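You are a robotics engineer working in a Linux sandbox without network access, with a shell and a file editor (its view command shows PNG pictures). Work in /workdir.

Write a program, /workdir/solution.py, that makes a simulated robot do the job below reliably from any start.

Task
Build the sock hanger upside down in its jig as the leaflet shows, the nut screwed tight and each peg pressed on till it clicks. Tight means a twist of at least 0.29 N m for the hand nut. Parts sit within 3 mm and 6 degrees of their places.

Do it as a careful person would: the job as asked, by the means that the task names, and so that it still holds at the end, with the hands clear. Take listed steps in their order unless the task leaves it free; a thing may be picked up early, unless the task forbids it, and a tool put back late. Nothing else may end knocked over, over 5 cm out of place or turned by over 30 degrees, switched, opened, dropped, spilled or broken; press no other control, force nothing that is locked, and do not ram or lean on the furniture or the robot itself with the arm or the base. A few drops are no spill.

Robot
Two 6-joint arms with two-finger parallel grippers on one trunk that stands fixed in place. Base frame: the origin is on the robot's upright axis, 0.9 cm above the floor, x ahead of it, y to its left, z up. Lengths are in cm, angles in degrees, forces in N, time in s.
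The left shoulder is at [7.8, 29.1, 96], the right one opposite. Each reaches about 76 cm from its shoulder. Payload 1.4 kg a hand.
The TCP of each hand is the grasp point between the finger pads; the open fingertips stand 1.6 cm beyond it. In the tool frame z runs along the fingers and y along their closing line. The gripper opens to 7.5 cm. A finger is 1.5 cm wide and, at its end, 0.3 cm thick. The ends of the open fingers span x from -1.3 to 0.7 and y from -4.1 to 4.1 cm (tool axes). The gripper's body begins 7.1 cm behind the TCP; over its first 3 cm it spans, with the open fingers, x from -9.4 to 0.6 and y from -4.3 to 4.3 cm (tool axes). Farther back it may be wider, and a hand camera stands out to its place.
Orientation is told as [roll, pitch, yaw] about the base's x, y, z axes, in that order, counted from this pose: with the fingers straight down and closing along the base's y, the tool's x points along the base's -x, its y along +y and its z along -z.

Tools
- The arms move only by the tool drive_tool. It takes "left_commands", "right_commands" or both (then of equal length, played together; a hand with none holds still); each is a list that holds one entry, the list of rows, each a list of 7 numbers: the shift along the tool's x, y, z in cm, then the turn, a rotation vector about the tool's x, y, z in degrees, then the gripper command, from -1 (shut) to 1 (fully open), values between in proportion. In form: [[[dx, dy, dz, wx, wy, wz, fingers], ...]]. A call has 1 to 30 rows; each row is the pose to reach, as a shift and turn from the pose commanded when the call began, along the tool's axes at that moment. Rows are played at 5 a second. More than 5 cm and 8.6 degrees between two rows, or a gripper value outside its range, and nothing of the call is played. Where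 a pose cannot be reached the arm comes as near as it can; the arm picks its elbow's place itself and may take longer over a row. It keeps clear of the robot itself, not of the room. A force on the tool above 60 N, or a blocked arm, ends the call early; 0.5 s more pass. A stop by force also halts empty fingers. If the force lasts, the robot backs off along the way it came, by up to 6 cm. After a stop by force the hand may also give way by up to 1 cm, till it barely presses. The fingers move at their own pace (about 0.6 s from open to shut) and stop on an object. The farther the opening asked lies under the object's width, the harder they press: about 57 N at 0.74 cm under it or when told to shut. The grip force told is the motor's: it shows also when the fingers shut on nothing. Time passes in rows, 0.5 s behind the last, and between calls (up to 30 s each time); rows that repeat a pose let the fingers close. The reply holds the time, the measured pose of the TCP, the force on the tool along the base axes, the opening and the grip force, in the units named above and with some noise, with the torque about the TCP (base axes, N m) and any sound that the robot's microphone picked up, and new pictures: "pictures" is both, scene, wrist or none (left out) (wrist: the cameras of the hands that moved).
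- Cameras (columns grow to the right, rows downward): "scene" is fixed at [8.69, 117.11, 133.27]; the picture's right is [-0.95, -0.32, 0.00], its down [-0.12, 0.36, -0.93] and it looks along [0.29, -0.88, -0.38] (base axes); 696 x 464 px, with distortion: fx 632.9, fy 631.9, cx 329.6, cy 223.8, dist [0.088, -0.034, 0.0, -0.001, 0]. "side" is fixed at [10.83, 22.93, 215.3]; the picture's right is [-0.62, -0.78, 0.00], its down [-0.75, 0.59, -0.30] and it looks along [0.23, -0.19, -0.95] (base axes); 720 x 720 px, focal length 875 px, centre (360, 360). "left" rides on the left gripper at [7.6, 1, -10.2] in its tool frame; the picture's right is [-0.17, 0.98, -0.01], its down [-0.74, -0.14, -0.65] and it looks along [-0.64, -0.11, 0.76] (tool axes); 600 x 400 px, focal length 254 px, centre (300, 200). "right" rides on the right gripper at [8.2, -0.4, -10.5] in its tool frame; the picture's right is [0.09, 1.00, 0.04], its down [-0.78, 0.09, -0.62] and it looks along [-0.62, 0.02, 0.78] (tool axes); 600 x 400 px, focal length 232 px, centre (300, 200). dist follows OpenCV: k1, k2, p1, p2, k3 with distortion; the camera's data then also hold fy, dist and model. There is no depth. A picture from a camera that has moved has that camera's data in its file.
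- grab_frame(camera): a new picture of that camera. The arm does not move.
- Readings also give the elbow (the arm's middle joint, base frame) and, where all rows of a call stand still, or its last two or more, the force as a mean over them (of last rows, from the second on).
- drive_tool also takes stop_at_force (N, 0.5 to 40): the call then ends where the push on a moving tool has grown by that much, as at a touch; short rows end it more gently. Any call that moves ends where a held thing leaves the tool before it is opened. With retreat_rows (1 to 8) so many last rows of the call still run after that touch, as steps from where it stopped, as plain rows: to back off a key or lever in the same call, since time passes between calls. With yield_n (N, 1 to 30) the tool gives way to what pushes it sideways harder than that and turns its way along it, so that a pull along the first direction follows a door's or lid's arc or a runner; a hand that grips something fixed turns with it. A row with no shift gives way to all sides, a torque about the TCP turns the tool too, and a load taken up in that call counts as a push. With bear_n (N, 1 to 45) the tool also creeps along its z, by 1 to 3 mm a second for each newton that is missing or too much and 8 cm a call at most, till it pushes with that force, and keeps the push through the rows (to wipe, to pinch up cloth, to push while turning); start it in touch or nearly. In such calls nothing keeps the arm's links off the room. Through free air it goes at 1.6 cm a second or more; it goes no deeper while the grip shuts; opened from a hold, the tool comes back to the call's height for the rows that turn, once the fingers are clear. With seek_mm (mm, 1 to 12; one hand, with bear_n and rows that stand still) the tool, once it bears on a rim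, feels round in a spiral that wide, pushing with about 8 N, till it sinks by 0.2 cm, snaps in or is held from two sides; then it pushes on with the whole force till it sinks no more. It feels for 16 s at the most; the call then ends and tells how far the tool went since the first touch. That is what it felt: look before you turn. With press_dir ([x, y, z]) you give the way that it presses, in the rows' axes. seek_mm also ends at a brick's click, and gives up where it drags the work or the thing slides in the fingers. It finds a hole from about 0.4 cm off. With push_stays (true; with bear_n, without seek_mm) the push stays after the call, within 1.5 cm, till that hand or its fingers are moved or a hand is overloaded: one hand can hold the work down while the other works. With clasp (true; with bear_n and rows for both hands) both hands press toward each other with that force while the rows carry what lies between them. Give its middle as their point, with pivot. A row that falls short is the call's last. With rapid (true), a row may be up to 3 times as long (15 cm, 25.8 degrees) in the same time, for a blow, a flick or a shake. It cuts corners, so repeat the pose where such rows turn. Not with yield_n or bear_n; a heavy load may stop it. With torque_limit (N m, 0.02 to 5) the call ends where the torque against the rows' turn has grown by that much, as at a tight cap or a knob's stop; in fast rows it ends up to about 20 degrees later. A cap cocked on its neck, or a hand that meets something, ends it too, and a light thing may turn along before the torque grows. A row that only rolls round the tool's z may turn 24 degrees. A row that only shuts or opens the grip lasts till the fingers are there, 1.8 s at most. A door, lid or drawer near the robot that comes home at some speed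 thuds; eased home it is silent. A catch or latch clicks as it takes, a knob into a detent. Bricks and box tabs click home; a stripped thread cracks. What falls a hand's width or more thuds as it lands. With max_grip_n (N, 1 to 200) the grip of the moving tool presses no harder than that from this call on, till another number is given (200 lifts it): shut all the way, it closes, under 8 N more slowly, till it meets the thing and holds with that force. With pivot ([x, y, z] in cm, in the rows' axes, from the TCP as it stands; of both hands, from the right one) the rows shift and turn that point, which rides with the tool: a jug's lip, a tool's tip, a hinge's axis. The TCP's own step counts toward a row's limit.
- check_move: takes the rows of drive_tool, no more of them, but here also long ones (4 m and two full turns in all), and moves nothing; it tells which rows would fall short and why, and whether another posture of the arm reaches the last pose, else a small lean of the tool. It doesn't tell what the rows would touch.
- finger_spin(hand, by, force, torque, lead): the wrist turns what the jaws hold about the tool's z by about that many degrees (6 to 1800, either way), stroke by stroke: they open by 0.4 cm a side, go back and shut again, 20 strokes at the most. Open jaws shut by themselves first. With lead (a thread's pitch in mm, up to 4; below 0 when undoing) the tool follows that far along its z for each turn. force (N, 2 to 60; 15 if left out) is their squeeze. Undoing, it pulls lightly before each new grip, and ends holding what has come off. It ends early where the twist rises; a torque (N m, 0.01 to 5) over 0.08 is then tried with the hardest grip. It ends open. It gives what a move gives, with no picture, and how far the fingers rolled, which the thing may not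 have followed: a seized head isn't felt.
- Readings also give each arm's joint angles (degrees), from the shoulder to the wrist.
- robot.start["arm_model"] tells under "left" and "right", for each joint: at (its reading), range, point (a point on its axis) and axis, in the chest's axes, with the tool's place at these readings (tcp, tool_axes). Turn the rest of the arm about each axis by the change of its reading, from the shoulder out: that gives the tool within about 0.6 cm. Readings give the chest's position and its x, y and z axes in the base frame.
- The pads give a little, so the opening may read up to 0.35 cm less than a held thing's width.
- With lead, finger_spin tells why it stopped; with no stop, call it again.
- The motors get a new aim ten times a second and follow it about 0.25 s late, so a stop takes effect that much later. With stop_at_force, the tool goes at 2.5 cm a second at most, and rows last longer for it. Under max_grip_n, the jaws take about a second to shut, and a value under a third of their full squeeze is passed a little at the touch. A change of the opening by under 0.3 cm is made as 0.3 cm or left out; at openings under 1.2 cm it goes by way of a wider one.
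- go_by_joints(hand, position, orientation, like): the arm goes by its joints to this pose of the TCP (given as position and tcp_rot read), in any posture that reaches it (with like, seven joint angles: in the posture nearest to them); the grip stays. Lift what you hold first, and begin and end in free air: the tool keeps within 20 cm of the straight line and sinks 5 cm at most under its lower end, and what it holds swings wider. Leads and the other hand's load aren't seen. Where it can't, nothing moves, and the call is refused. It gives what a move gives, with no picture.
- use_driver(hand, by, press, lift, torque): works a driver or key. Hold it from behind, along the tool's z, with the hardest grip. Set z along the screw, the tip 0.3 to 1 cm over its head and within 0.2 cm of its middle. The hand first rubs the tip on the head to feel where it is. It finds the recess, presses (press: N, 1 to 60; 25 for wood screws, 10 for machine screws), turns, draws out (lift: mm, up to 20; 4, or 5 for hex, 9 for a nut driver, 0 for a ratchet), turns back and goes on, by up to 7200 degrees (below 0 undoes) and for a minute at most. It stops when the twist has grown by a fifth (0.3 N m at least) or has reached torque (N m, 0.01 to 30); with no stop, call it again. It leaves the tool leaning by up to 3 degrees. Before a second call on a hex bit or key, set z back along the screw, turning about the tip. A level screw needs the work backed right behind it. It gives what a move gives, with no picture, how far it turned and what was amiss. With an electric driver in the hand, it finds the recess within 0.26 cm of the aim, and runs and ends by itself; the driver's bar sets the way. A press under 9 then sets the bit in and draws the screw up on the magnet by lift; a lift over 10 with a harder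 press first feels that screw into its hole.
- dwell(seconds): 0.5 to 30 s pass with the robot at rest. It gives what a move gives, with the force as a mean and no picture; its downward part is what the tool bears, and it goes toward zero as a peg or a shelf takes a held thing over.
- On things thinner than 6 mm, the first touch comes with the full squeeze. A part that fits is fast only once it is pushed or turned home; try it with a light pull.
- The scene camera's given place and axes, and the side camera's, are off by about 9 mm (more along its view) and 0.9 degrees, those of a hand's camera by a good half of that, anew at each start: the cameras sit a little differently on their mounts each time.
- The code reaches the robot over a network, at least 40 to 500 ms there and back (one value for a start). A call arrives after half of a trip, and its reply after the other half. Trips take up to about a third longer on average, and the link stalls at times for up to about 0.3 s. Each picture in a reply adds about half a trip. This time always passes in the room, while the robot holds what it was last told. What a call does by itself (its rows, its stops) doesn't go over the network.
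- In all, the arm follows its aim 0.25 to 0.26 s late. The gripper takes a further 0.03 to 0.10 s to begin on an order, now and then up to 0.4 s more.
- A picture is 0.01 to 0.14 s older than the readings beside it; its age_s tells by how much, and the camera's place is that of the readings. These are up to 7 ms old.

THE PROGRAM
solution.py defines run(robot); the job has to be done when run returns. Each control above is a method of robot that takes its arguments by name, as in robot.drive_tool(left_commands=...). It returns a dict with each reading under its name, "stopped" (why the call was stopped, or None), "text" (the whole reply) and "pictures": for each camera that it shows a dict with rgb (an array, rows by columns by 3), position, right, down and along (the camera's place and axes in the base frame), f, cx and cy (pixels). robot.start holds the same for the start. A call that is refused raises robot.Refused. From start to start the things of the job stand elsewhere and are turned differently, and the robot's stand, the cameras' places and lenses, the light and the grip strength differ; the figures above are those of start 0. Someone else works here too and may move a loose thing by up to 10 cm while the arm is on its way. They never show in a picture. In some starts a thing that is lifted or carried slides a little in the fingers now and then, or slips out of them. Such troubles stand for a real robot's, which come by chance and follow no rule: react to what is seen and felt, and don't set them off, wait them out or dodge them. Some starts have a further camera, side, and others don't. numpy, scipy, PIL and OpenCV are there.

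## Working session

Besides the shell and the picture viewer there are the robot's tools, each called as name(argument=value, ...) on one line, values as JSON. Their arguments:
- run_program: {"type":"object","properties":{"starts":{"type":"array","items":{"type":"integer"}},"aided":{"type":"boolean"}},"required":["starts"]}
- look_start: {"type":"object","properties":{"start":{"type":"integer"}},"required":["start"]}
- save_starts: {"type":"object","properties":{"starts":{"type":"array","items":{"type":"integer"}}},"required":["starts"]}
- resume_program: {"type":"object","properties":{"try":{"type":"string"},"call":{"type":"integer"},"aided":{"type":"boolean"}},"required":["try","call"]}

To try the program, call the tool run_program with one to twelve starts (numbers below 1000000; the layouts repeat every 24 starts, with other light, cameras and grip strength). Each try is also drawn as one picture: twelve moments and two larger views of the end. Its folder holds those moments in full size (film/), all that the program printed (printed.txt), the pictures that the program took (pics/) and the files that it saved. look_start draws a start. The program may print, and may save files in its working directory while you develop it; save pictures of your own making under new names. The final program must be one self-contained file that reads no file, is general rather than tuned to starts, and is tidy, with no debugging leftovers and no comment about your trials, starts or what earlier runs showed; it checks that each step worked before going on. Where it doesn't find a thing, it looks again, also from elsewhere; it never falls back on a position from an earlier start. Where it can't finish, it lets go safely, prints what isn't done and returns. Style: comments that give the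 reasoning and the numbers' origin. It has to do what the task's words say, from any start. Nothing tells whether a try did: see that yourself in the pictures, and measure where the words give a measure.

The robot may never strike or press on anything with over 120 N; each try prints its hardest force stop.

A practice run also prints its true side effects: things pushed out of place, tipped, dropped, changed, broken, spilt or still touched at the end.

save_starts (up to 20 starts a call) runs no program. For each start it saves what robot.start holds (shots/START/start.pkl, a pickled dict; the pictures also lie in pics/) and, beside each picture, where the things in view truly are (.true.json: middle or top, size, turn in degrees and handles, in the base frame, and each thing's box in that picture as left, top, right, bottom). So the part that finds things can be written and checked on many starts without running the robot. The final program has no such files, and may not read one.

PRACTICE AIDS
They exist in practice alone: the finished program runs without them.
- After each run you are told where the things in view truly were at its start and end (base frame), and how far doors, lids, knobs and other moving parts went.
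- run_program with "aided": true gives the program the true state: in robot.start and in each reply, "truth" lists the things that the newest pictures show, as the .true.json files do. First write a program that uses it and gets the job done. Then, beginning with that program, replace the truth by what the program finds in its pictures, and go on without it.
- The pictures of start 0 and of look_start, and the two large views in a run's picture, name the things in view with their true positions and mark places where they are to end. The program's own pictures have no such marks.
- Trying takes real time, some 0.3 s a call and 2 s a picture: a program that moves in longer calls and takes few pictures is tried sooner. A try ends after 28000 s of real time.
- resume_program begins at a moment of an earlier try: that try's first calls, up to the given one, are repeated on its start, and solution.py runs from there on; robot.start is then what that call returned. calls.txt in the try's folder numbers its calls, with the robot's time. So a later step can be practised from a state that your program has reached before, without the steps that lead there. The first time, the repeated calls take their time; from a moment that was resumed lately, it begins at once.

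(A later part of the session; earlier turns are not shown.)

View /workdir/pics/m.png

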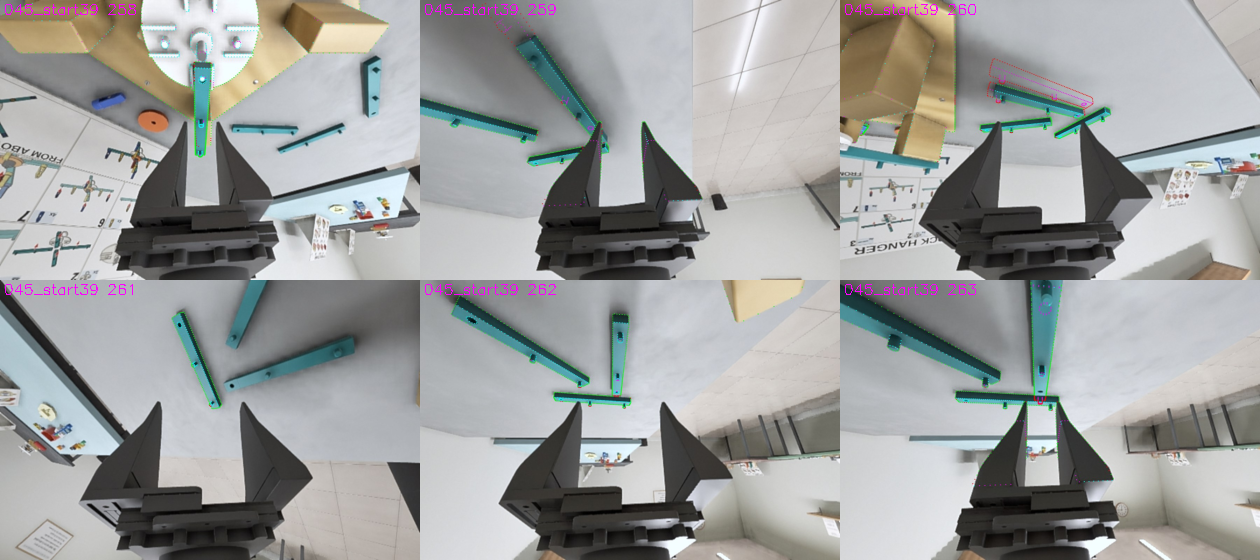

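```bash
cd /workdir; cat dev/span.sh; awk '/SAVED teal1.0/,/t383.3/' runs/045_start39/dbg.txt | grep -v "^ \. " | grep -E "teal|arm|PICK|SETBACK| v[0-9]" | cut -c1-200 | head -90
```

```text
#!/bin/bash
# span.sh RUN START T0 T1 [all] : log between two clock times
awk -v a=$3 -v b=$4 '/^   \. t/{t=substr($2,2)+0} t>=a && t<=b' /workdir/runs/*$1_start$2/dbg.txt | grep -v "pulse want\|^      " | ( [ -n "$5" ] && cat || grep -v "^     line\|line_up\|travel<\|^SAVED" ) | sed 's/TRUE-est/T/; s/  */ /g; s/\[ /[/g; s/ yaw [-0-9.\/]*//; s/<thread<mount//' | cut -c1-190
SAVED teal1.0 clock 340.5
PICK arm teal right (0.6, 0.22, 180, 12) (-20, 0) [53.68 -7.4  74.43] cost 8.6 seat
      v259 fingers dark sup 0.90 out 439 shown 0.62 sur 0.7 [ 0.01  0.01  0.01  0.   -0.   -0.01 -0.  ]
      review teal [53.68 -7.39 75.37] w 1.64 [(0.0, 0.0), (0.0, 0.0)] trust -2.9 bias 0.27
      review teal [ 63.49 -21.6   75.06] w 0.33 [(0.99, 0.97), (0.89, 0.85)] trust 2.0 bias 0.30
      v259 arm teal sup 0.98 out 205 shown 0.75 sur 1.6 [ 0.17 -0.08 -0.    0.33  0.06  0.26 -0.  ]
      review teal [66.85 -9.87 74.98] w 0.35 [(0.92, 0.89), (0.83, 0.79)] trust 2.0 bias 0.20
      v259 arm teal sup 0.92 out 159 shown 0.73 sur 1.1 [ 0.06 -0.07  0.01  0.37 -0.18  0.27 -0.  ]
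      prove teal [ 54.28 -13.25  75.06] sup 0.74 shown 0.83 out 313 sur 0.7
      review teal [ 54.34 -13.25  74.98] w 1.13 [(0.61, 0.64), (0.71, 0.63)] trust 0.6 bias 0.00
      v259 arm teal sup 0.74 out 312 shown 0.83 sur 0.7 [ 0.01  0.    0.   -0.2  -0.41  0.08  0.  ]
SETBACK the arm is not where it was
      v260 jig wood sup 0.92 out 264 shown 0.23 sur 2.0 [-0.06 -0.01  0.05 -0.06 -0.14 -0.3   0.  ]
      v260 peg blue sup 0.91 out 18 shown 0.31 sur 0.3 [ 0.02  0.01 -0.   -0.05 -0.23 -0.05 -0.  ]
      v260 peg blue sup 0.90 out 17 shown 0.36 sur 0.5 [ 0.06  0.    0.    1.97 -4.51  1.05 -0.  ]
      review teal [ 63.53 -21.58  75.05] w 0.41 [(0.97, 0.91), (0.88, 0.82)] trust 2.0 bias 0.30
      v260 arm teal sup 0.96 out 205 shown 0.89 sur 1.1 [ 0.03  0.02 -0.03  0.49 -0.16  0.78 -0.  ]
      review teal [66.87 -9.9  74.99] w 0.42 [(0.98, 0.9), (0.9, 0.85)] trust 2.0 bias 0.24
      v260 arm teal sup 0.98 out 180 shown 0.93 sur 0.6 [ 0.02 -0.    0.01  0.39 -0.28  0.1  -0.  ]
      review teal [ 54.36 -13.25  74.98] w 1.20 [(0.62, 0.73), (0.63, 0.7)] trust 0.8 bias 0.02
      v260 arm teal sup 0.00 out 320 shown 1.00 sur 0.0 [-0.  0. -0.  0.  0.  0. -0.]
      v260 arm teal sup 0.59 out 309 shown 1.00 sur 1.6 [ 0.25  0.22 -0.03 -0.42  0.23 -0.61 -0.  ]
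      review teal [66.88 -9.9  74.99] w 0.85 [(0.97, 0.94), (0.94, 0.86)] trust 2.0 bias 0.26
      v261 arm teal sup 0.98 out 283 shown 1.00 sur 0.6 [ 0.07  0.02  0.05  0.23 -0.24  0.08  0.  ]
      review teal [ 55.77 -14.69  76.  ] w 1.22 [(0.55, 0.66), (0.54, 0.66)] trust 0.0 bias 0.05
      prove teal [ 57.   -15.21  75.  ] sup 0.52 shown 0.58 out 174 sur 1.3
      prove teal [ 56.91 -15.45  75.23] sup 0.58 shown 0.62 out 188 sur 1.2
      v262 jig wood sup 1.00 out 92 shown 0.02 sur 1.7 [ 0.04 -0.05  0.1  -0.01 -0.1  -0.06  0.  ]
      review teal [ 63.54 -21.57  75.04] w 1.01 [(0.99, 0.94), (0.89, 0.83)] trust 2.0 bias 0.30
      v262 arm teal sup 0.99 out 302 shown 1.00 sur 1.0 [ 0.11 -0.1   0.04 -0.28 -0.1  -0.19 -0.  ]
      review teal [66.9  -9.89 74.99] w 0.46 [(0.92, 0.89), (0.83, 0.8)] trust 2.0 bias 0.30
      v262 arm teal sup 0.91 out 217 shown 0.93 sur 0.9 [-0.03  0.07  0.02  0.31 -0.25  0.03  0.  ]
      review teal [ 55.77 -14.68  76.  ] w 1.20 [(0.57, 0.57), (0.45, 0.53)] trust -0.4 bias 0.05
      prove teal [ 57.68 -14.49  74.74] sup 0.95 shown 1.00 out 219 sur 1.3
      review teal [ 57.59 -14.62  74.97] w 1.04 [(0.95, 0.86), (0.94, 0.76)] trust 1.0 bias 0.00
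      v262 arm teal sup 0.95 out 224 shown 1.00 sur 0.6 [ 0.01  0.01  0.02  0.19 -0.12 -0.02  0.  ]
PICK arm teal right (-2.4, 0.22, 180, 34) (0, 0) [ 57.6  -14.61  74.02] cost 11.5 relay
      v263 fingers dark sup 0.93 out 445 shown 0.62 sur 1.3 [ 0.01  0.01  0.03  0.01 -0.01  0.   -0.  ]
      review teal [ 63.59 -21.6   75.03] w 0.83 [(0.98, 0.93), (0.88, 0.83)] trust 2.0 bias 0.30
      v263 arm teal sup 0.98 out 304 shown 0.70 sur 0.9 [ 0.03 -0.   -0.04 -0.16  0.27 -0.43  0.  ]
      review teal [66.9  -9.85 74.99] w 0.72 [(0.97, 0.92), (0.78, 0.81)] trust 2.0 bias 0.30
      v263 arm teal sup 0.97 out 279 shown 0.87 sur 0.8 [ 0.07  0.01 -0.01  0.2  -0.38 -0.13 -0.  ]
      review teal [ 57.61 -14.61  74.97] w 1.58 [(0.5, 0.8), (0.5, 0.71)] trust -0.8 bias 0.10
      prove teal [ 58.25 -13.95  75.42] sup 0.92 shown 0.90 out 296 sur 2.8
      review teal [ 58.43 -13.74  75.02] w 2.14 [(0.58, 0.59), (0.71, 0.52)] trust 1.2 bias 0.00
      v263 arm teal sup 0.50 out 291 shown 0.91 sur 1.5 [-0.04 -0.05  0.03 -0.53  0.63  0.06  0.  ]
      v263 arm teal sup 0.50 out 292 shown 0.91 sur 1.4 [-0.31 -0.38 -0.    0.08  0.05 -0.05  0.  ]
SETBACK the arm is not where it was
PICK arm teal right (-2.4, 0.22, 0, 24) (0, 0) [ 58.69 -13.48  74.25] cost 2.6 seat
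      v264 fingers dark sup 0.92 out 445 shown 0.62 sur 1.1 [ 0.01  0.02  0.02  0.   -0.01  0.   -0.  ]
      review teal [ 63.58 -21.61  75.02] w 1.09 [(0.98, 0.94), (0.83, 0.84)] trust 2.0 bias 0.30
      v264 arm teal sup 0.98 out 331 shown 0.88 sur 1.1 [-0.02  0.14  0.    0.09  0.1   0.27 -0.  ]
      review teal [66.89 -9.89 74.96] w 0.38 [(0.95, 0.92), (0.87, 0.86)] trust 2.0 bias 0.30
      v264 arm teal sup 0.94 out 217 shown 0.77 sur 0.6 [ 0.    0.05 -0.01  0.18 -0.09  0.18 -0.  ]
      review teal [ 58.66 -13.47  75.2 ] w 1.47 [(0.51, 0.61), (0.74, 0.57)] trust 2.0 bias 0.14
      v264 arm teal sup 0.40 out 269 shown 1.00 sur 0.7 [-0.07  0.01 -0.    0.36 -0.35 -0.2   0.  ]
      v264 arm teal sup 0.51 out 303 shown 1.00 sur 1.6 [-0.35 -0.42 -0.01 -0.2   0.13  0.1   0.  ]
      v265 arm teal sup 0.85 out 297 shown 1.00 sur 2.7 [-0.57 -0.83 -0.04  0.6   0.11  0.18  0.  ]
      v266 arm teal sup 0.85 out 269 shown 1.00 sur 1.2 [-0.08 -0.16 -0.03 -0.24  0.65 -0.3   0.  ]
      v267 arm teal sup 0.74 out 200 shown 0.69 sur 1.2 [-0.05 -0.05 -0.07 -0.33  2.52  0.52  0.  ]
      v267 arm teal sup 0.78 out 219 shown 0.68 sur 2.5 [-0.25 -0.34  0.63  2.83 -0.31  0.33  0.  ]
      v267 arm teal sup 0.37 out 222 shown 0.67 sur 1.5 [-0.45 -0.53  0.74  1.92  0.32  0.28  0.  ]
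      v267 arm teal sup 0.74 out 200 shown 0.69 sur 1.2 [-0.05 -0.05 -0.07 -0.33  2.52  0.52  0.  ]
```

```bash
cd /workdir; cat src/25_kit.py src/30_vision.py
```

```text
# ---------------------------------------------------------------------------
# The kit. Its dimensions were measured in close pictures from many sides, at
# the size at which a hanger arm is 14.4 cm long; the estimator finds the size
# of the kit at hand. Each part has its origin in the middle of its foot and z
# upward, as it will sit in the hanger.
# ---------------------------------------------------------------------------

PLATE = 0.8  # thickness of the jig's base and of the pin board
DECK = 7.6  # height of the jig's posts and of the hub's plate, on which the arms lie
PIN_RADIUS, PIN_HEIGHT, SCREW_HEIGHT = 2.86, 1.05, 3.1  # on the hub
ARM_HALF_WIDTH, ARM_HEIGHT, ARM_HOLE, ARM_STUDS = 0.75, 1.07, -6.065, {"yellow": -0.765, "blue": 5.98}
DISC_RADIUS, DISC_HEIGHT = 2.76, 0.8
NUT_RADIUS, NUT_HEIGHT = 1.31, 1.54
PEG_RADIUS, PEG_LENGTH = 0.805, 5.33
STUD_RADIUS, STUD_HEIGHT = 0.27, 0.91
LEAFLET_LEAN = 29
TABLE_GUESS = 74.0  # a usual table; it only starts the search, and the cameras find the true height


def stud(foot, x=0.0, y=0.0, height=STUD_HEIGHT, radius=STUD_RADIUS):
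    return lathe([(radius, foot), (radius, foot + height)], x, y, 12)


PEG_JAW = ([(0.46, 1.27), (0.74, 1.27), (0.57, 3.08), (0.21, 3.08)],
           [(0, 3.08), (0.57, 3.08), (0.635, 4.2), (0.32, PEG_LENGTH), (0, 4.98)])
SHAPES = {
    "jig": Shape([solid @ turn(Z * 45).T for solid in (box(-12.97, 12.97, -12.97, 12.97, 0, PLATE),
                                                       box(-3.81, 3.81, -3.81, 3.81, PLATE, 7.05))]
                 + four_times(box(9.7, 15.39, -1.1, 1.1, PLATE, DECK)), 0.6),
    "hub": Shape([lathe([(4.63, -0.39), (4.63, 0)], sides=64), lathe([(0.86, 0), (0.86, ARM_HEIGHT)]),
                  stud(ARM_HEIGHT, height=SCREW_HEIGHT - ARM_HEIGHT, radius=0.36)]
                 + four_times(stud(0, PIN_RADIUS, height=PIN_HEIGHT))
                 + four_times(box(1.95, 4.42, 0.845, 1.1, 0, 0.62)) + four_times(box(1.95, 4.42, -1.1, -0.845, 0, 0.62)),
                 0.27),
    "board": Shape([box(-8.15, 8.15, -8.15, 8.15, 0, PLATE)]
                   + [stud(PLATE, x, y, 0.7, 0.245) for x in (-5.48, 0, 5.48) for y in (-5.48, 0, 5.48)], 0.47),
    "leaflet": Shape([box(0, 0.3, -21, 21, 0, 30) @ turn(Y * LEAFLET_LEAN).T], 1.0),
    "arm": Shape([box(-7.2, 7.2, -ARM_HALF_WIDTH, ARM_HALF_WIDTH, 0, ARM_HEIGHT)]
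                 + [stud(ARM_HEIGHT, x) for x in ARM_STUDS.values()], 0.27, [circle(0.34, ARM_HEIGHT, ARM_HOLE, sides=12)]),
    "disc": Shape([lathe([(DISC_RADIUS, 0), (DISC_RADIUS, DISC_HEIGHT)], sides=48)], 0.27,
                  [circle(0.41, DISC_HEIGHT, sides=12)]),
    "nut": Shape([lathe([(NUT_RADIUS, 0), (NUT_RADIUS, 1.3), (1.17, NUT_HEIGHT)]), stud(NUT_HEIGHT)], 0.19),
    "peg": Shape([lathe([(PEG_RADIUS, 0), (PEG_RADIUS, 1.27)])]
                 + [slab([(side * x, z) for x, z in outline], 0.578) for side in (1, -1) for outline in PEG_JAW], 0.17),
}
CLOUDS = {kind: SHAPES[kind].cloud(0.5) for kind in ("arm", "disc", "nut", "peg")}

# The robot's own shapes, measured the same way. A finger's origin lies on its pad, level with the TCP.
FINGER_TIP, FINGER_WAIST = (-0.7, 0.54, 0, 0.283, 1.58), (-2.93, 0.535, 0.066, 0.75, -1.06)
FINGER_ROOT, FINGER_END = (-5.9, 0.595, 0.329, 2.337, -4.975), (-5.9, 0.595, 0.37, 2.52, -6.2)
SHUT_TIP = frustum((*FINGER_TIP[:2], -FINGER_TIP[3], *FINGER_TIP[3:]))[0]
PALM = Shape([box(-9.4, 0.7, -7, 7, -9, -5.7)], 5)  # as far as it hides things from its camera
SHELF = Shape([box(-9, 15, -42.5, 42.5, 79, 87.5), lathe([(5, 87), (5, 150)])], 5)  # the arms stand on it


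@functools.lru_cache(64)
def fingers_at(gap):
    solids = frustum(FINGER_TIP, FINGER_WAIST), frustum(FINGER_WAIST, FINGER_ROOT, FINGER_END)
    return Shape([(solid + Y * gap / 2) * (1, side, 1) for side in (1, -1) for solid in solids], 0.27)


# ---------------------------------------------------------------------------
# Pictures and colours
# ---------------------------------------------------------------------------

# Hue (degrees), its spread between lightings, and saturation of each material after white balance.
COLOURS = {"teal": (174, 24, 0.58), "blue": (219, 17, 0.6), "yellow": (52, 10, 0.72),
           "red": (2, 15, 0.72), "orange": (25, 12, 0.68), "wood": (31, 16, 0.46)}


def hsv(rgb):
    """Hue in degrees, saturation (damped in the dark, where it is mostly grain) and value."""
    hue, saturation, value = cv2.split(cv2.cvtColor(rgb, cv2.COLOR_RGB2HSV))
    return hue, saturation * value / (value + 6), value


def angle_gap(a, b):
    return (a - b + 180) % 360 - 180


def likeness(rgb, material, tint=None):
    """How much each pixel looks like a material, 0 to 1; tint is its hue and saturation, once seen."""
    hue, saturation, value = hsv(rgb)
    if material == "dark":
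        return np.interp(value, (15, 45, 150), (1, 0.68, 0)) * ramp(saturation, 0.6, 0.25)
    if material == "print":  # many thin dark lines on a pale ground
        ground = cv2.morphologyEx(value, cv2.MORPH_CLOSE, np.ones((5, 5), np.uint8))
        return ramp(cv2.blur(np.float32((value < 0.85 * ground) & (ground > 80)), (25, 25)), 0.01, 0.07)
    if material == "white":
        return ramp(value, 70, 220) * ramp(saturation, 0.35, 0.12)
    mean, spread, full = COLOURS[material]
    if tint is not None:
        mean, spread, full = tint[0], 0.7 * spread, tint[1]
    return ramp(np.abs(angle_gap(hue, mean)), 1.9 * spread, 0.8 * spread) * ramp(saturation, 0.35 * full, 0.85 * full)


class Picture:
    """A hand camera's picture, white-balanced. Its camera looks along its z; x is right and y down."""

    def __init__(self, data, gains, model):
        rgb = np.ascontiguousarray(data["rgb"])
        self.focal = np.array([data["f"], data.get("fy", data["f"])], float)
        self.centre = np.array([data["cx"], data["cy"]]) - 0.5  # pixel middles lie at whole numbers here
        if np.any(data.get("dist", 0)):
            matrix = np.array([[self.focal[0], 0, self.centre[0]], [0, self.focal[1], self.centre[1]], [0, 0, 1]])
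            rgb = cv2.undistort(rgb, matrix, np.asarray(data["dist"], float))
        self.rgb = rgb.astype(np.float32) * np.float32(gains)
        self.size = np.array(rgb.shape[1::-1])
        self.pose, self.joints, self.hidden = model.camera, model.joints, None

    def project(self, points):
        """Pixels and depths of points in the room."""
        local = apply(inverse(self.pose), points)
        return local[..., :2] / np.maximum(local[..., 2:], 0.5) * self.focal + self.centre, local[..., 2]

    def contains(self, points, border=3):
        pixels, depth = self.project(points)
        return (depth > 2) & (pixels > border).all(-1) & (pixels < self.size - 1 - border).all(-1)

    def on_level(self, pixels, height):
        """Where the rays through pixels meet a level plane."""
        flat = (np.asarray(pixels, float) - self.centre) / self.focal
        rays = np.concatenate([flat, np.ones_like(flat[..., :1])], -1) @ self.pose[:3, :3].T
        return self.pose[:3, 3] + rays * (height - self.pose[2, 3]) / np.minimum(rays[..., 2:], -0.02)

    def sample(self, pixels):
        """Colours at a two-dimensional array of pixels."""
        return cv2.remap(self.rgb, pixels.astype(np.float32), None, cv2.INTER_LINEAR, borderMode=cv2.BORDER_REPLICATE)

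    def mask(self, things, scale, grow=0):
        """The pixels that things cover."""
        out = np.zeros(self.rgb.shape[:2], np.uint8)
        for thing in things:
            frame, size = thing.pose, scale if thing.scales else 1.0
            for corners in thing.shape.corners:
                pixels, depth = self.project(apply(frame, corners * size))
                if depth.max() > 2:
                    hull = cv2.convexHull(np.round(np.clip(pixels, -9000, 9000) * 8).astype(np.int32))
                    cv2.fillConvexPoly(out, hull, 1, shift=3)
        return (cv2.dilate(out, np.ones((2 * grow + 1,) * 2, np.uint8)) if grow else out) > 0


def white_balance(rgb):
    """Channel gains that make the commonest pale colour, the table's grey, neutral."""
    pixels = cv2.blur(rgb, (5, 5))[::4, ::4].reshape(-1, 3).astype(float)
    pixels = pixels[(pixels.min(1) > 30) & (pixels.max(1) < 245)]
    cast = np.log(pixels) - np.log(pixels).mean(1, keepdims=True)
    centre = np.zeros(3)
    for radius in (0.3, 0.2, 0.12, 0.08, 0.06, 0.06):
        near = norm(cast - centre) < radius
        if near.any():
            centre = np.median(cast[near], 0)
    return np.exp(-centre)


# ---------------------------------------------------------------------------
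# Things, and fitting their edges in a picture
# ---------------------------------------------------------------------------

class Thing:
    """A shape with a pose: in the room, or in the tool's frame while a hand holds it."""

    def __init__(self, kind, shape, material, frame, holder=None, scales=True):
        self.kind, self.shape, self.material = kind, shape, material
        self.frame, self.holder, self.scales = frame, holder, scales
        self.slot = None  # its rows in the estimator
        self.tints = {}  # its colour as each camera sees it
        self.mounted = False
        self.trust = self.bias = 0.0  # the evidence that it is there, and that it lies this way round

    @property
    def pose(self):
        return self.frame if self.holder is None else self.holder.pose @ self.frame

    @property
    def position(self):
        return self.pose[:3, 3]


class Fit:
    """A thing's model pulled onto the edges in a picture.

    The unknowns are seven: shift, turn and change of size, with the covariance prior. The result is
    their best value (change), the picture's own evidence on them (information, pull), and the share
    of the expected outline that was really found (support). Merit also counts the inner edges, and how closely.
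    """

    STEP = 0.5  # pixels between the samples across an edge

    def __init__(self, picture, thing, scale, prior, others, tint, guess):
        self.picture, self.thing, self.tint = picture, thing, tint
        self.start, self.size = thing.pose, scale if thing.scales else 1.0
        self.others = [(other.shape, inverse(other.pose), scale if other.scales else 1.0) for other in others]
        self.stiffness = np.linalg.inv(prior + 1e-9 * np.eye(7))
        self.change = np.append(guess, np.zeros(7 - len(guess)))
        self.support = self.merit = self.outline = self.surprise = self.shown = 0.0
        if not self.choose_edges(False):
            return
        slopes = self.edge_geometry()[2]
        doubt = np.sqrt(np.median(((slopes @ prior) * slopes).sum(1)))
        if doubt > 1.2:
            self.slide(min(3 * doubt + 1, 30))
        for reach in (6, 4, 3, 2, 1.5) if doubt > 1.2 else (3.5, 2, 1.5):
            if not self.choose_edges(reach <= 2):
                self.support = self.merit = 0.0
                return
            self.settle(reach)
        self.surprise = math.sqrt(self.change @ self.stiffness @ self.change)

    @property
    def pose(self):
        return nudged(self.start, self.change[:3], self.change[3:6])

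    def choose_edges(self, with_folds):
        """Pick the edge samples that the camera sees; tells whether there are enough of them."""
        shape, frame, size, picture = self.thing.shape, self.pose, self.size + self.change[6], self.picture
        camera = picture.pose[:3, 3]
        eye = apply(inverse(frame), camera) / size
        sight = unit(eye - shape.points)
        facing_a, facing_b = (shape.face_a * sight).sum(1), (shape.face_b * sight).sum(1)
        outer = (facing_a > 0) != (facing_b > 0)
        inner = (np.minimum(facing_a, facing_b) > 0.2) & (shape.is_sharp | shape.is_rim) & with_folds
        chosen = np.flatnonzero(outer | inner)
        whole = shape.lengths[outer].sum()
        chosen = chosen[picture.contains(apply(frame, shape.points[chosen] * size))]
        points, outer = shape.points[chosen], outer[chosen]
        across = np.cross(shape.tangents[chosen], sight[chosen])
        pixel = norm(eye - points) / picture.focal[0]
        spans = shape.lengths[chosen] * norm(across) / pixel
        across = unit(across)
        across *= np.where(((shape.face_a + shape.face_b)[chosen] * across).sum(1) < 0, -1, 1)[:, None]
        beside = across * 1.5 * pixel[:, None]
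        seen = ~shape.hides(eye, points + 0.2 * beside * outer[:, None])
        # An outline with more of the same thing behind it is only a fold, without a change of colour.
        border = outer & ~shape.hides(eye, eye + 3 * (points + beside - eye))
        whole -= shape.lengths[chosen][outer & ~(seen & border)].sum()
        seen &= border | with_folds
        probes = apply(frame, np.vstack([points + beside, points - beside]) * size)
        probes += 0.25 * unit(camera - probes)  # what the thing rests on doesn't hide it
        for other, into, other_size in self.others:
            covered = other.hides(apply(into, camera) / other_size, apply(into, probes) / other_size)
            seen &= ~covered.reshape(2, -1).any(0)
        self.points, self.across, self.border = points[seen], across[seen], border[seen]
        self.tangents, self.spans = shape.tangents[chosen][seen], np.minimum(spans[seen], 12)
        self.outline = self.spans[self.border].sum()
        self.shown = shape.lengths[chosen][seen & border].sum() / max(whole, 1e-6)
        return self.border.sum() >= 8 and self.outline > 15

    def edge_geometry(self):
        """The samples' pixels, outward normals, and motion along those per unit of each unknown."""
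        picture, frame = self.picture, self.pose
        levers = self.points @ frame[:3, :3].T * (self.size + self.change[6])
        world = frame[:3, 3] + levers
        pixels, depth = picture.project(world)
        along = picture.project(world + 0.01 * self.tangents @ frame[:3, :3].T)[0] - pixels
        outward = picture.project(world + 0.01 * self.across @ frame[:3, :3].T)[0] - pixels
        normals = unit(along[:, ::-1] * (1, -1))
        normals *= np.where((normals * outward).sum(1) < 0, -1, 1)[:, None]
        local = np.column_stack([normals * picture.focal, -(normals * (pixels - picture.centre)).sum(1)])
        by_shift = local / depth[:, None] @ picture.pose[:3, :3].T
        by_size = (by_shift * levers).sum(1) / self.size
        return pixels, normals, np.column_stack([by_shift, np.cross(levers, by_shift) * RAD, by_size])

    def edge_scores(self, pixels, normals, reach):
        """Along each normal: offsets, the contrast there, and how much it looks like this thing's edge."""
        pad = 4
        count = int(reach / self.STEP) + pad
        offsets = np.arange(-count, count + 1) * self.STEP
        lines = pixels[:, None] + offsets[:, None] * normals[:, None]
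        aside = normals[:, None, ::-1] * (0.8, -0.8)
        colours = sum(self.picture.sample(lines + k * aside) for k in (-1, 0, 1)) / 3
        contrast = norm(colours[:, pad + 1:1 - pad] - colours[:, pad - 1:-1 - pad])
        like = likeness(colours, self.thing.material, self.tint)
        inside, outside = like[:, :-2 * pad], like[:, 2 * pad:]
        fitting = np.where(self.border[:, None], ramp(inside - outside, 0.05, 0.5), np.maximum(inside, outside))
        return offsets[pad:-pad], contrast, fitting * contrast / (contrast + 12)

    def slide(self, reach):
        """Try every shift in the picture's plane: the way out of a poor first guess."""
        pixels, normals, slopes = self.edge_geometry()
        offsets, _, scores = self.edge_scores(pixels, normals, reach + 1)
        scores = ndimage.gaussian_filter1d(ndimage.maximum_filter1d(scores, 3, 1), 1.5, 1)
        grid = np.arange(-int(reach), int(reach) + 1)
        shifts = np.array(list(itertools.product(grid, grid)))
        shifts = shifts[norm(shifts) <= reach]
        columns = np.round((shifts @ normals.T - offsets[0]) / self.STEP).astype(int)
        totals = scores[np.arange(len(normals)), columns] @ self.spans * (1 - 0.2 * (norm(shifts) / reach)**2)
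        wanted = normals @ shifts[totals.argmax()]
        self.change += np.linalg.solve(slopes.T @ slopes / len(slopes) + self.stiffness, slopes.T @ wanted / len(slopes))

    def settle(self, reach):
        """Find the best edge within reach of each sample and move the model there, ignoring strays."""
        pixels, normals, slopes = self.edge_geometry()
        offsets, contrast, scores = self.edge_scores(pixels, normals, reach + 1.5)
        rows = np.arange(len(pixels))[:, None]
        peaks = contrast >= ndimage.maximum_filter1d(contrast, 3, 1)
        scores = scores * peaks * (np.abs(offsets) <= reach) * (1 - 0.4 * (offsets / reach)**2)
        best = np.clip(scores.argmax(1), 3, len(offsets) - 4)[:, None]
        window = best + np.arange(-3, 4)
        mass = np.maximum(contrast[rows, window] - 0.6 * contrast[rows, best], 1e-6)
        misses = (mass * offsets[window]).sum(1) / mass.sum(1)
        found = ramp(scores[rows, best][:, 0], 0.08, 0.35)
        # Neighbouring samples err alike, so an edge counts once in 5 pixels, at 0.45 pixels of scatter.
        weights = found * self.spans / 5 / 0.45**2 * np.where(self.border, 1.0, 0.5)
        weights *= min(1, 600 / self.spans.sum())
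        # Three further unknowns take up what no pose explains: blur that fattens the outline, and a shift.
        design = np.column_stack([slopes, self.border, normals])
        wanted = misses + slopes @ self.change
        fattening = 0.25 if self.thing.holder is None or self.thing.slot is None else 1.0  # a held part errs alike each time
        loose = np.diag([0.0] * 7 + [1 / fattening**2, 1 / 0.12**2, 1 / 0.12**2])
        held = loose + np.pad(self.stiffness, (0, 3))
        left = misses
        for width in (reach, 0.6 * reach, 0.4 * reach):
            trust = weights / (1 + (left / width)**2)**2
            normal, right = design.T @ (design * trust[:, None]), design.T @ (trust * wanted)
            solution = np.linalg.solve(normal + held, right)
            left = wanted - design @ solution
        self.change = solution[:7]
        share = normal[:7, 7:] @ np.linalg.inv((normal + loose)[7:, 7:])
        self.information, self.pull = normal[:7, :7] - share @ normal[7:, :7], right[:7] - share @ right[7:]
        hits = (found > 0.4) & (np.abs(left) < 1.0)
        # A long part fits along its sides anywhere, so the direction with the least outline has its own say.
        spans = self.spans * self.border
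        weakest = spans * (normals @ np.linalg.eigh(normals.T @ (normals * spans[:, None]))[1][:, 0])**2
        self.support = min(spans @ hits / self.outline, (weakest @ hits + 1) / (weakest.sum() + 2) + 0.35)
        self.merit = (found * np.exp(-(left / 0.8)**2)) @ self.spans / self.spans.sum()
        self.inside = (pixels - 2.5 * normals)[self.border & hits]
        self.dbg = (pixels, normals, misses, left, found, trust, hits)  #DBG
        self.dbg2 = (wanted, design)  #DBG
```

```bash
cd /workdir; cat src/40_hand.py src/50_cell.py
```

```text
# ---------------------------------------------------------------------------
# A hand: its motion, its readings and the room that it takes up
# ---------------------------------------------------------------------------

class Setback(Exception):
    """A step did not work; the job looks again and tries anew."""


class Mishap(Exception):
    """Something has gone wrong that the robot can't put right."""


def tool_reading(reply, side):
    axes = Rotation.from_euler("xyz", reply[side + "_tcp_rot"], degrees=True).as_matrix()
    return pose(reply[side + "_position"], axes @ DOWN)


def finger_points():
    """Points on the +y finger, each with the room it wants: little at the tip, which the camera guides."""
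    out = []
    for z in (1.58, 1.15, 0.6, 0.0, -0.6, -1.3, -2.2, -3.1, -4.0, -5.3, -6.3):
        far = np.interp(z, (-5.3, -4.0, -1.06, 1.58), (-9.4, -5.6, -2.93, -0.7))
        inner, outer = (np.interp(z, (-5.0, -1.06, 1.58), ys) for ys in ((0.33, 0.07, 0.0), (2.4, 0.75, 0.28)))
        room = np.interp(z, (-5.3, 0.0, 1.58), (0.7, 0.3, 0.22))
        out += [(x, y, z, room) for x in np.linspace(far, 0.55, 3 if z > 1 else 5 if z > -1 else 8) for y in (inner, outer)]
    return np.array(out)


def body_points(camera):
    """The same for the gripper's body, its motor and plug, and the camera on its rod; round parts count as balls."""
    palm = [(x, y, z, 0.8) for x in np.linspace(-9.4, 0.6, 8) for y in np.linspace(-4.3, 4.3, 7) for z in (-7.1, -9.3)]
    motor = [(x, y, z, 1.0) for z in range(-20, -9, 2) for x, y, _ in circle(3.0, 0, -4.4, sides=10)]
    plug = [(-9.4, y, z, 0.8) for y in (-1.5, 0, 1.5) for z in (-10.7, -12)]
    middle = camera[:3, 3] - camera[:3, 2]
    cube = [(*(middle + camera[:3, :3] @ corner), 1.2) for corner in itertools.product((-1.2, 0, 1.2), repeat=3)]
    rod = [(x, middle[1], middle[2], 1.8) for x in np.linspace(0, middle[0], 6)]
    return np.array(palm + motor + plug + cube + rod)


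class Hand:
    OPEN = 7.5
    # Measured on the robot: a joint trails its command by about this much before friction lets it
    # move, downward and upward, and this is its stiffness in N cm per degree.
    LEAD = np.array([[-0.4, -1.8, -1.2, -1.4, -1.0, -0.95], [0.35, 1.35, 0.95, 1.2, 1.05, 0.9]])
    STIFFNESS = np.array([80, 80, 80, 10, 10, 10]) * 100 * RAD
    PULSE_GAIN = np.array([0.25, 0.5, 0.5, 0.38, 0.28, 0.38])  # the share of a one-row pulse, beyond the lead, that it follows
    PULSE_SCATTER = np.array([0.09, 0.25, 0.25, 0.14, 0.08, 0.1])
    FINGER_POINTS = finger_points()
    SWIVEL_MOTOR = np.vstack([circle(3.1, out, sides=12) for out in np.linspace(3, 8.5, 5)])  # along the fifth joint's axis

    def __init__(self, robot, side, estimator):
        self.robot, self.side, self.estimator = robot, side, estimator
        view = robot.start["pictures"][side]
        u, _, v = np.linalg.svd(np.transpose([view["right"], view["down"], view["along"]]))
        self.model = estimator.add_arm(side, inverse(tool_reading(robot.start, side)) @ pose(view["position"], u @ v))
        self.gains = white_balance(view["rgb"])
        self.fingers = Thing("fingers", fingers_at(self.OPEN), "dark", pose(), self.model, False)
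        self.palm = Thing("palm", PALM, "dark", pose(), self.model, False)
        self.body = body_points(self.model.bracket)
        self.park = np.array([60 if side == "left" else -60, -12, 14, 80, 0, 0.0])  # folded, out to its side
        self.berth = Thing("berth", PALM, "dark", chain(side, self.park)[0], scales=False)
        self.friction, self.held, self.opening = self.LEAD.copy(), None, self.OPEN
        self.strayed = self.heard_snap = False
        self.threshold = 1.2 * self.LEAD  # the pulse that just moves a joint
        self.read(robot.start)
        self.aim = self.model.joints.copy()

    @property
    def parked(self):
        return np.abs(self.model.links - self.park).max() < 8

    @property
    def load(self):
        return self.held and (self.held, self.held.frame)

    @property
    def lead(self):
        return self.lead_at(self.model.joints)

    def lead_at(self, joints):
        """The shoulder's friction grows with its load, that is, with how far out the wrist stands."""
        reach = max(norm((chain(self.side, joints)[1][4] - MOUNT[self.side])[:2]), 22)
        return self.friction + np.outer((-0.042, 0.027), np.eye(6)[1]) * (reach - 40)

    def learn(self, moved, share):
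        """Correct the leads by how far the joints trail that have just moved up (1) or down (-1), unless one is held back."""
        excess = (self.aim - self.model.joints - self.lead) * (moved == [[-1], [1]])
        if (excess * moved).max() < 1.0:
            self.friction = np.clip(self.friction + share * np.clip(excess, -0.7, 0.7), self.LEAD - 0.6, self.LEAD + 0.6)

    def read(self, reply):
        self.reply, self.gap = reply, reply[self.side + "_finger_gap"]
        self.heard_snap |= "snap" in reply["text"]
        self.estimator.arm_moved(self.model, solve_joints(self.side, tool_reading(reply, self.side)))
        self.fingers.shape = fingers_at(self.gap)
        log_call(self, reply)  #DBG

    def points(self, links, gap):
        """The tool's pose at these joint angles, points on the hand and forearm, and the room each wants."""
        tool, pivots, axes = chain(self.side, links)
        finger = self.FINGER_POINTS + (0, gap / 2, 0, 0)
        local = np.vstack([finger, finger * (1, -1, 1, 1), self.body])
        forearm = (np.linspace(pivots[2], pivots[3], 5)[:, None] + 4 * np.vstack([np.eye(3), -np.eye(3)])).reshape(-1, 3)
        skin = np.vstack([forearm, pivots[4] + self.SWIVEL_MOTOR @ (axes[3], np.cross(axes[4], axes[3]), axes[4])])
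        points = apply(self.model.mount, np.vstack([apply(tool, local[:, :3]), skin]))
        return self.model.mount @ tool, points, np.append(local[:, 3], np.full(len(skin), 1.5))

    def play(self, aims, opening=None, picture=False, pace=1.0, **options):
        """Command a series of motor angles, in rows short enough for the robot."""
        self.opening = self.opening if opening is None else min(opening, self.OPEN)
        steps = []
        for last, aim in zip([self.aim, *aims], aims):
            for count in itertools.count(1):
                between = np.linspace(last, aim, count + 1)
                tools = [chain(self.side, joints)[0] for joints in between]
                moves = [inverse(a) @ b for a, b in zip(tools, tools[1:])]
                if all(norm(m[:3, 3]) < 4.7 * pace and np.trace(m) > 2 + 2 * math.cos(7.8 * pace * RAD) for m in moves):
                    break
            steps += zip(between[1:], tools[1:])
        while steps:
            start, rows = inverse(chain(self.side, self.aim)[0]), []
            while steps and len(rows) < 30 and (not rows or norm(rows[-1][3:6]) < 100):
                self.aim, tool = steps.pop(0)
                move = start @ tool
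                rows.append([float(value) for value in (*move[:3, 3], *turn_of(move[:3, :3]), 2 * self.opening / self.OPEN - 1)])
            if picture and not steps:
                options["pictures"] = "wrist"
            self.read(self.robot.drive_tool(**{self.side + "_commands": [rows]}, **options))
            if self.reply["stopped"] or "out of reach" in self.reply["text"]:
                self.aim, self.strayed = self.model.joints.copy(), True
                raise Setback(f"the {self.side} arm stopped: {self.reply['stopped'] or 'out of reach'}")

    def resync(self):
        """After a stop the commanded pose is unknown; an absolute move to where the hand is makes it known."""
        if self.strayed:
            self.aim, self.strayed = self.model.joints.copy(), False
            with contextlib.suppress(self.robot.Refused):
                self.read(self.robot.go_by_joints(hand=self.side, position=self.reply[self.side + "_position"],
                                                  orientation=self.reply[self.side + "_tcp_rot"]))

    def follow(self, path, share=1.0, free=True, **options):
        """Take the joints along a path of true angles, leading each by what its friction holds back."""
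        before = last = self.model.joints
        lead, aims = self.aim - before, []
        for links in path:
            joints = self.model.joints_for(links)
            step = joints - last
            # A joint that is to rest gets half its lead, so that the motors' noise doesn't shift it.
            lead, former = np.where(np.abs(step) > 0.05, share * np.where(step < 0, *self.lead_at(joints)), lead / 2), lead
            if not aims or np.abs(lead - former).max() > 1.5:
                aims.append(last + 0.8 * lead)
            aims.append(joints + lead)
            last = joints
        aims = list(np.clip(aims, JOINT_MIN, JOINT_MAX))
        final = np.abs(aims[-1] - aims[-2]).max()
        if final > 3:  # slow down at the end, or the arm would coast past
            aims.insert(-1, aims[-1] + (aims[-2] - aims[-1]) / final)
        self.play(aims, **options)
        went = self.model.joints - before
        log_lead(self, went, step)  #DBG
        if free:  # or else what the hand touches has held the joints back too
            self.learn(np.sign(step) * (np.minimum(went * np.sign(step), np.abs(step)) > 0.25), 0.15)

    def move(self, tool, **options):
        """Move the tool straight to a pose."""
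        start = self.model.pose
        shift, spin = tool[:3, 3] - start[:3, 3], turn_of(tool[:3, :3] @ start[:3, :3].T)
        count = int(max(norm(shift) / 2.5, norm(spin) / 7)) + 1
        self.follow([self.model.links_for(nudged(start, shift * k / count, spin * k / count))
                     for k in range(1, count + 1)], **options)

    def settle(self, tool, within, tries=4):
        """Correct by the readings till the fingertips are where the pose puts them; height counts half."""
        weights = np.diag([1, 1, 0.5])
        for _ in range(tries):
            at = apply(self.model.pose, Z)
            miss = weights @ (apply(tool, Z) - at)
            if norm(miss) < within:
                break
            if norm(miss) > 0.7:
                self.move(tool, share=0.9)
            else:
                self.pulse(self.small_step(weights @ jacobian(self.side, self.model.links, at)[:3], miss))

    def small_step(self, effects, miss):
        """A step of the joints that makes up for a miss. Each joint that moves adds scatter, so few are used."""
        options = []
        for used in map(list, itertools.chain(*(itertools.combinations(range(6), n + 1) for n in range(len(miss))))):
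            wanted = np.zeros(6)
            wanted[used] = np.linalg.lstsq(np.vstack([effects[:, used], 0.02 * np.eye(len(used))]), np.pad(miss, (0, len(used))), rcond=None)[0]
            scatter = (self.PULSE_SCATTER * ramp(np.abs(wanted), 0.02, 0.06) + 0.3 * np.abs(wanted)) * norm(effects.T)
            options.append((norm(np.hstack([scatter, 2 * (miss - effects @ wanted), 0.05 * wanted])), wanted))
        wanted = min(options, key=lambda option: option[0])[1]
        return wanted / max(1, norm(wanted))

    def pulse(self, wanted):
        """Make small steps by a short pulse, which the joints follow only in part: that is finer than a steady command."""
        before, way = self.model.joints, ((wanted > 0).astype(int), np.arange(6))
        share = ramp(np.abs(wanted), 0.02, 0.06)
        self.play([before + share * self.threshold[way] + wanted / self.PULSE_GAIN, before + wanted + self.lead.mean(0)])
        short = wanted - (self.model.joints - before)
        self.threshold[way] += share * np.clip(0.4 * short / self.PULSE_GAIN, -0.3, 0.3)
        self.threshold = self.LEAD * np.clip(self.threshold / self.LEAD, 0.6, 2.4)
        dbg('     pulse want', wanted, 'got', self.model.joints - before)  #DBG

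    def jog(self, step):
        """Turn one joint a little; friction holds the others just where they are."""
        self.play([self.model.joints + step + np.select([step < 0, step > 0], self.lead, self.lead.mean(0))])

    def lift(self, at, rise):
        """Raise a point a little, by the shoulder alone."""
        self.jog(np.eye(6)[1] * rise / jacobian(self.side, self.model.links, at)[2, 1])
        self.learn(-np.eye(6)[1], 0.5)

    def line_up(self, point, target, within):
        """Bring a point of the tool to where the shoulder alone will let it down on the target."""
        for count in range(10):
            at = apply(self.model.pose, point)
            rates = jacobian(self.side, self.model.links, at)[:3]
            landing = np.eye(3)[:2] - np.outer(rates[:2, 1] / rates[2, 1], Z)
            miss = landing @ (target - at)
            dbg('     line', -miss, 'air %.2f' % (at - target)[2])  #DBG
            wanted = self.small_step(landing @ rates, miss)
            air = (at - target)[2] + min(rates[2] @ wanted, 0)
            if air < 0.1:
                self.lift(at, 0.3 - air)
            elif norm(miss) > within + 0.003 * count:
                self.pulse(wanted)
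            else:
                break

    def shaken(self, aim, strength):
        """Rows that shake the wrist about a command: that frees its friction, so a part can centre itself."""
        return [aim + strength * self.LEAD[1] * (0, 0, 0, pitch, swivel, pitch) for pitch, swivel in
                ((1, 0), (-1, 1), (1, -1), (-1, 1), (0, -1), (0, 0))]

    def land(self, point, target):
        """Let a point of the tool down by the shoulder, till it bears on the target or has dropped past it."""
        at = apply(self.model.pose, point)
        middle = self.model.joints + self.lead.mean(0)
        down = np.eye(6)[1] * (self.lead[1, 1] + ((target - at)[2] - 0.7) / jacobian(self.side, self.model.links, at)[2, 1])
        # The wrist leans against the landing, but by less than would move it in the air.
        brace = np.clip(self.push_offset(at, -Z * 2), 0.6 * self.lead[0], 0.6 * self.lead[1]) * (0, 0, 0, 1, 1, 1)
        self.play([middle + 0.5 * down, middle + down, middle + down + brace])
        for _ in range(3):  # where friction has held the shoulder back, go on for as long as the point sinks
            height = apply(self.model.pose, point)[2]
            if height > target[2] + 0.12:
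                self.play([self.aim + 0.45 * np.eye(6)[1]])
            if apply(self.model.pose, point)[2] > height - 0.05 and height < target[2] + 0.6:
                break

    def sink(self, point, force, depth, strength, rub=0):
        """Push a point of the tool straight down with a light force, shaking the wrist.

        With rub, it first rubs along the closing line with that force, and twists by as many degrees, while the push grows.
        """
        joints, tool, at = self.model.joints, self.model.pose, apply(self.model.pose, point)
        step = self.model.links_for(nudged(tool, -Z * depth)) - self.model.links
        lead = np.where(step < 0, *self.lead) * ramp(np.abs(step), 0, 0.2) * (0, 1, 1, 0.5, 0, 0)
        down, across = step + lead + self.push_offset(at, -Z * force), self.push_offset(at, tool[:3, 1] * rub)
        twist = self.model.links_for(pose(at, turn(Z * rub)) @ pose(-at) @ tool) - self.model.links
        rubbing = [joints + down * (0.35 + 0.04 * row) + across * math.sin(1.3 * row) + twist * math.sin(0.8 * row) for row in range(16 * (rub > 0))]
        self.play(rubbing + [joints + down] + self.shaken(joints + down, strength), picture=True)

    def push_offset(self, point, force):
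        """How far beyond their angles the joints must be commanded to press with a force at a point."""
        return jacobian(self.side, self.model.links, point)[:3].T @ force / RAD / self.STIFFNESS

    def strongest_push(self, point, force, leans):
        """The offsets that press down with a force, or None if the robot would count the arm as blocked.

        It does once a joint trails by 30 degrees or the tool by 40. A push that leans outward bends the soft wrist less.
        """
        outward, axes = unit((point - MOUNT[self.side]) * (1, 1, 0)), chain(self.side, self.model.links)[2]
        offsets = (self.push_offset(point, force * (outward * math.tan(lean * RAD) - Z)) for lean in leans)
        return next((offset for offset in offsets if np.abs(offset).max() < 29 and norm(offset @ axes) < 40), None)

    def wring(self, path, limits):
        """Turn clockwise step by step, till the twist (N cm) passes that step's limit or the grip slips; gives the twists.

        Only the wrist's last joint is asked: the others' friction is far greater than the twist.
        """
        twists = np.full(len(path), np.nan)
        with contextlib.suppress(Setback):
            for step, links in enumerate(path):
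                self.follow([links], free=not np.any(twists > 15))
                twists[step] = (self.STIFFNESS * (self.aim - self.model.joints - self.LEAD[1]))[5]
                dbg("     twist %.0f" % twists[step])  #DBG
                if twists[step] > limits[step]:
                    break
        self.relax()
        return twists

    def relax(self):
        """Command the joints to where they are, so that they push no more."""
        self.resync()
        with contextlib.suppress(Setback):
            self.play([self.model.joints + self.lead.mean(0)])
        self.resync()

    def rest(self):
        """A stop of the other arm sets this one's command to its readings too; so make it that already."""
        self.resync()
        if np.abs(self.aim - self.model.joints).max() > 0.3:
            self.play([self.model.joints])

    def grip(self, opening, picture=False):
        self.play([self.aim] * 2, opening, picture)

    def picture(self):
        data = self.reply["pictures"].get(self.side) or self.robot.grab_frame(camera=self.side)["pictures"][self.side]
        picture = Picture(data, self.gains, self.model)
        picture.hidden = picture.mask([self.fingers, self.palm], 1.0, 3)
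        return picture


# ---------------------------------------------------------------------------
# The workplace: what stands where, keeping that up to date, and moving in it
# ---------------------------------------------------------------------------

PARTS = ("arm", "disc", "nut", "peg")
CLASH = 100.0  # costs from here on mean too little room


def crowding(room):
    """The cost of passing a thing with this share of the wanted room."""
    return CLASH * (1.4 - room) if room < 0.4 else max(0.0, 1 / room**2 - 0.25)


class Workplace:
    def __init__(self, robot):
        self.estimator = Estimator()
        self.things = self.estimator.things
        self.hands = [Hand(robot, side, self.estimator) for side in ("left", "right")]
        self.shelf = Thing("shelf", SHELF, "dark", pose(), scales=False)
        self.jig = self.hub = None

    @property
    def scale(self):
        return self.estimator.scale

    @property
    def table(self):
        return self.jig.position[2]

    def middle(self, thing):
        return apply(thing.pose, thing.shape.middle * self.scale)

    def cloud(self, part):
        return apply(part.pose, CLOUDS[part.kind] * self.scale)

    def grounded(self, hand, tools):
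        """Poses of a tool, raised or lowered till its load, or else a finger, touches the table."""
        points = np.vstack([apply(hand.held.frame, CLOUDS[hand.held.kind] * self.scale), *hand.fingers.shape.corners])
        tools = tools.copy()
        tools[..., 2, 3] = self.table - (tools[..., 2, :3] @ points.T).min(-1)
        return tools

    def other(self, hand):
        return self.hands[hand is self.hands[0]]

    def screens(self):
        """All that can hide a thing from a camera."""
        return self.things + [self.shelf] + [piece for hand in self.hands for piece in (hand.fingers, hand.palm)]

    def fit(self, hand, picture, thing, slack=np.zeros((6, 6)), guess=()):
        fit = self.estimator.fit(hand.model, picture, thing, self.screens(), slack, guess)
        log_fit(hand, picture, fit)  #DBG
        return fit

    def track(self, hand, picture, thing, scatter=3, support=0.6):
        """Fit a known thing and believe the fit if it is sound; tells whether it was."""
        fit = self.fit(hand, picture, thing)
        sound = fit.support > support and fit.outline > (50 if fit.shown > 0.2 else 140) and fit.surprise < 6
        if sound:
            self.estimator.believe(hand.model, fit, scatter)
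        return sound

    def look(self, hand, things):
        picture = hand.picture()
        return [self.track(hand, picture, thing) for thing in things]

    def calibrate(self, hand):
        """Find a camera's place on its bracket from the fingers, seen wide open and nearly shut."""
        picture = hand.picture()
        fits = [self.fit(hand, picture, hand.fingers, guess=picture.pose[:3, 2] * depth) for depth in np.arange(-1.5, 1.6, 0.5)]
        best = max(fits, key=lambda fit: fit.support)
        if best.support > 0.6:  # weak evidence first: it only brings the guess near enough for the filter to be linear
            self.estimator.believe(hand.model, best, 30)
        self.track(hand, picture, hand.fingers)
        hand.grip(2.0, picture=True)
        self.look(hand, [hand.fingers])

    def cost_at(self, hand, links, gap, obstacles, load=None, margin=0.0):
        """How tight a posture is among the obstacles; load is a part and its pose in the tool."""
        tool, points, room = hand.points(links, gap)
        if load is not None:
            cloud = apply(tool @ load[1], CLOUDS[load[0].kind] * self.scale)
            points, room = np.vstack([points, cloud]), np.append(room, np.full(len(cloud), 0.4))
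        cost = crowding(((points[:, 2] - self.table - margin) / room).min())
        for thing in obstacles:
            size = self.scale if thing.scales else 1.0
            extra = margin + {"leaflet": 1.5, "shelf": 2.3, "berth": 10.0}.get(thing.kind, 0.0)  # these are known less well
            local = apply(inverse(thing.pose), points) / size
            near = norm(local - thing.shape.middle) < thing.shape.radius + 2 * room + extra
            if near.any():
                gaps = thing.shape.distances(local[near], 4 + extra) * size - extra
                loose = thing.kind in PARTS and not thing.mounted
                # A loose part may be brushed, though not trodden on.
                cost += min(crowding((gaps / room[near]).min()), 7 - 40 * min(gaps.min(), 0) if loose else math.inf)
        return cost

    def obstacles(self, hand, but=None):
        return [thing for thing in self.things if thing.holder is None and thing is not but] + [
            self.shelf, self.other(hand).berth]

    def route(self, hand, goal, gap):
        """A path of joint angles from where the hand is to the goal, as low as is clear of everything; and how tight it is."""
        obstacles, start = self.obstacles(hand), hand.model.links
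        inside = np.array([JOINT_MIN + 5, JOINT_MAX - 5]) + start - hand.model.joints

        def cost(links, margin=0.0):
            return self.cost_at(hand, links, gap, obstacles, hand.load, margin)

        def climb(links, height, drift):
            """Joint angles along a straight line up to a height above the table."""
            tool = chain(hand.side, links)[0]
            shift = turn(Z * links[0]) @ (*drift, max(0, self.table + height - tool[2, 3]))
            shares = np.linspace(0, 1, math.ceil(norm(shift) / 3.5) + 1)[1:]
            return [links] + [np.clip(solve_joints(hand.side, nudged(tool, shift * share)), *inside) for share in shares]

        ends = max(cost(start), cost(goal))
        least, path = 1.3 * CLASH, None
        for drift, height in itertools.product(((0, 0), (-5, 0), (5, 0), (0, 5), (0, -5)), (0, 9, 13, 16, 19, 23, 27)):
            up, down = climb(start, height, drift), climb(goal, height, drift)[::-1]
            count = int((np.abs(down[0] - up[-1]) / (2, 2, 3, 4, 5, 8)).max()) + 2
            # At speed the hand strays from its path by up to 2 cm. Out of a tight place it has to get; into one, it needn't.
            checks = itertools.chain((cost(links, 2.0 if count > 4 else 0.7) for links in np.linspace(up[-1], down[0], count)),
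                                     (weight * (cost(links) - ends) for weight, way in ((1, up), (2, down[::-1]))
                                      for a, b in zip(way, way[1:]) for links in np.linspace(a, b, 4)[1:]))
            worst = 0.0
            for value in checks:
                worst = max(worst, value)
                if worst >= least:
                    break
            else:
                least, path = worst, up[1:] + down
                if worst < 0.01:
                    break
        if path is None:
            raise Setback(f"no clear way for the {hand.side} arm")
        return path or [goal], least

    def travel(self, hand, goal, opening=None, picture=False):
        """Take a hand to these joint angles, after the other one has made room."""
        other = self.other(hand)
        if goal is not hand.park and not other.parked:
            self.travel(other, other.park)
        if goal is not hand.park:
            other.rest()
        hand.resync()
        path, tightness = self.route(hand, goal, hand.gap if opening is None else max(opening, hand.gap))
        hand.follow(path, opening=opening, picture=picture, pace=0.4 if tightness > 1 else 1.0)
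        if norm((chain(hand.side, hand.model.links)[0] - chain(hand.side, goal)[0])[:3, 3]) > 1.5: dbg("  ARRIVED off by", (chain(hand.side, hand.model.links)[0] - chain(hand.side, goal)[0])[:3, 3], "tight %.1f" % tightness)  #DBG
        if np.abs(hand.aim - hand.model.joints).max() > 5.5:  # friction alone holds a joint back by up to 3.5 degrees
            raise Setback(f"the {hand.side} arm was held up")
```

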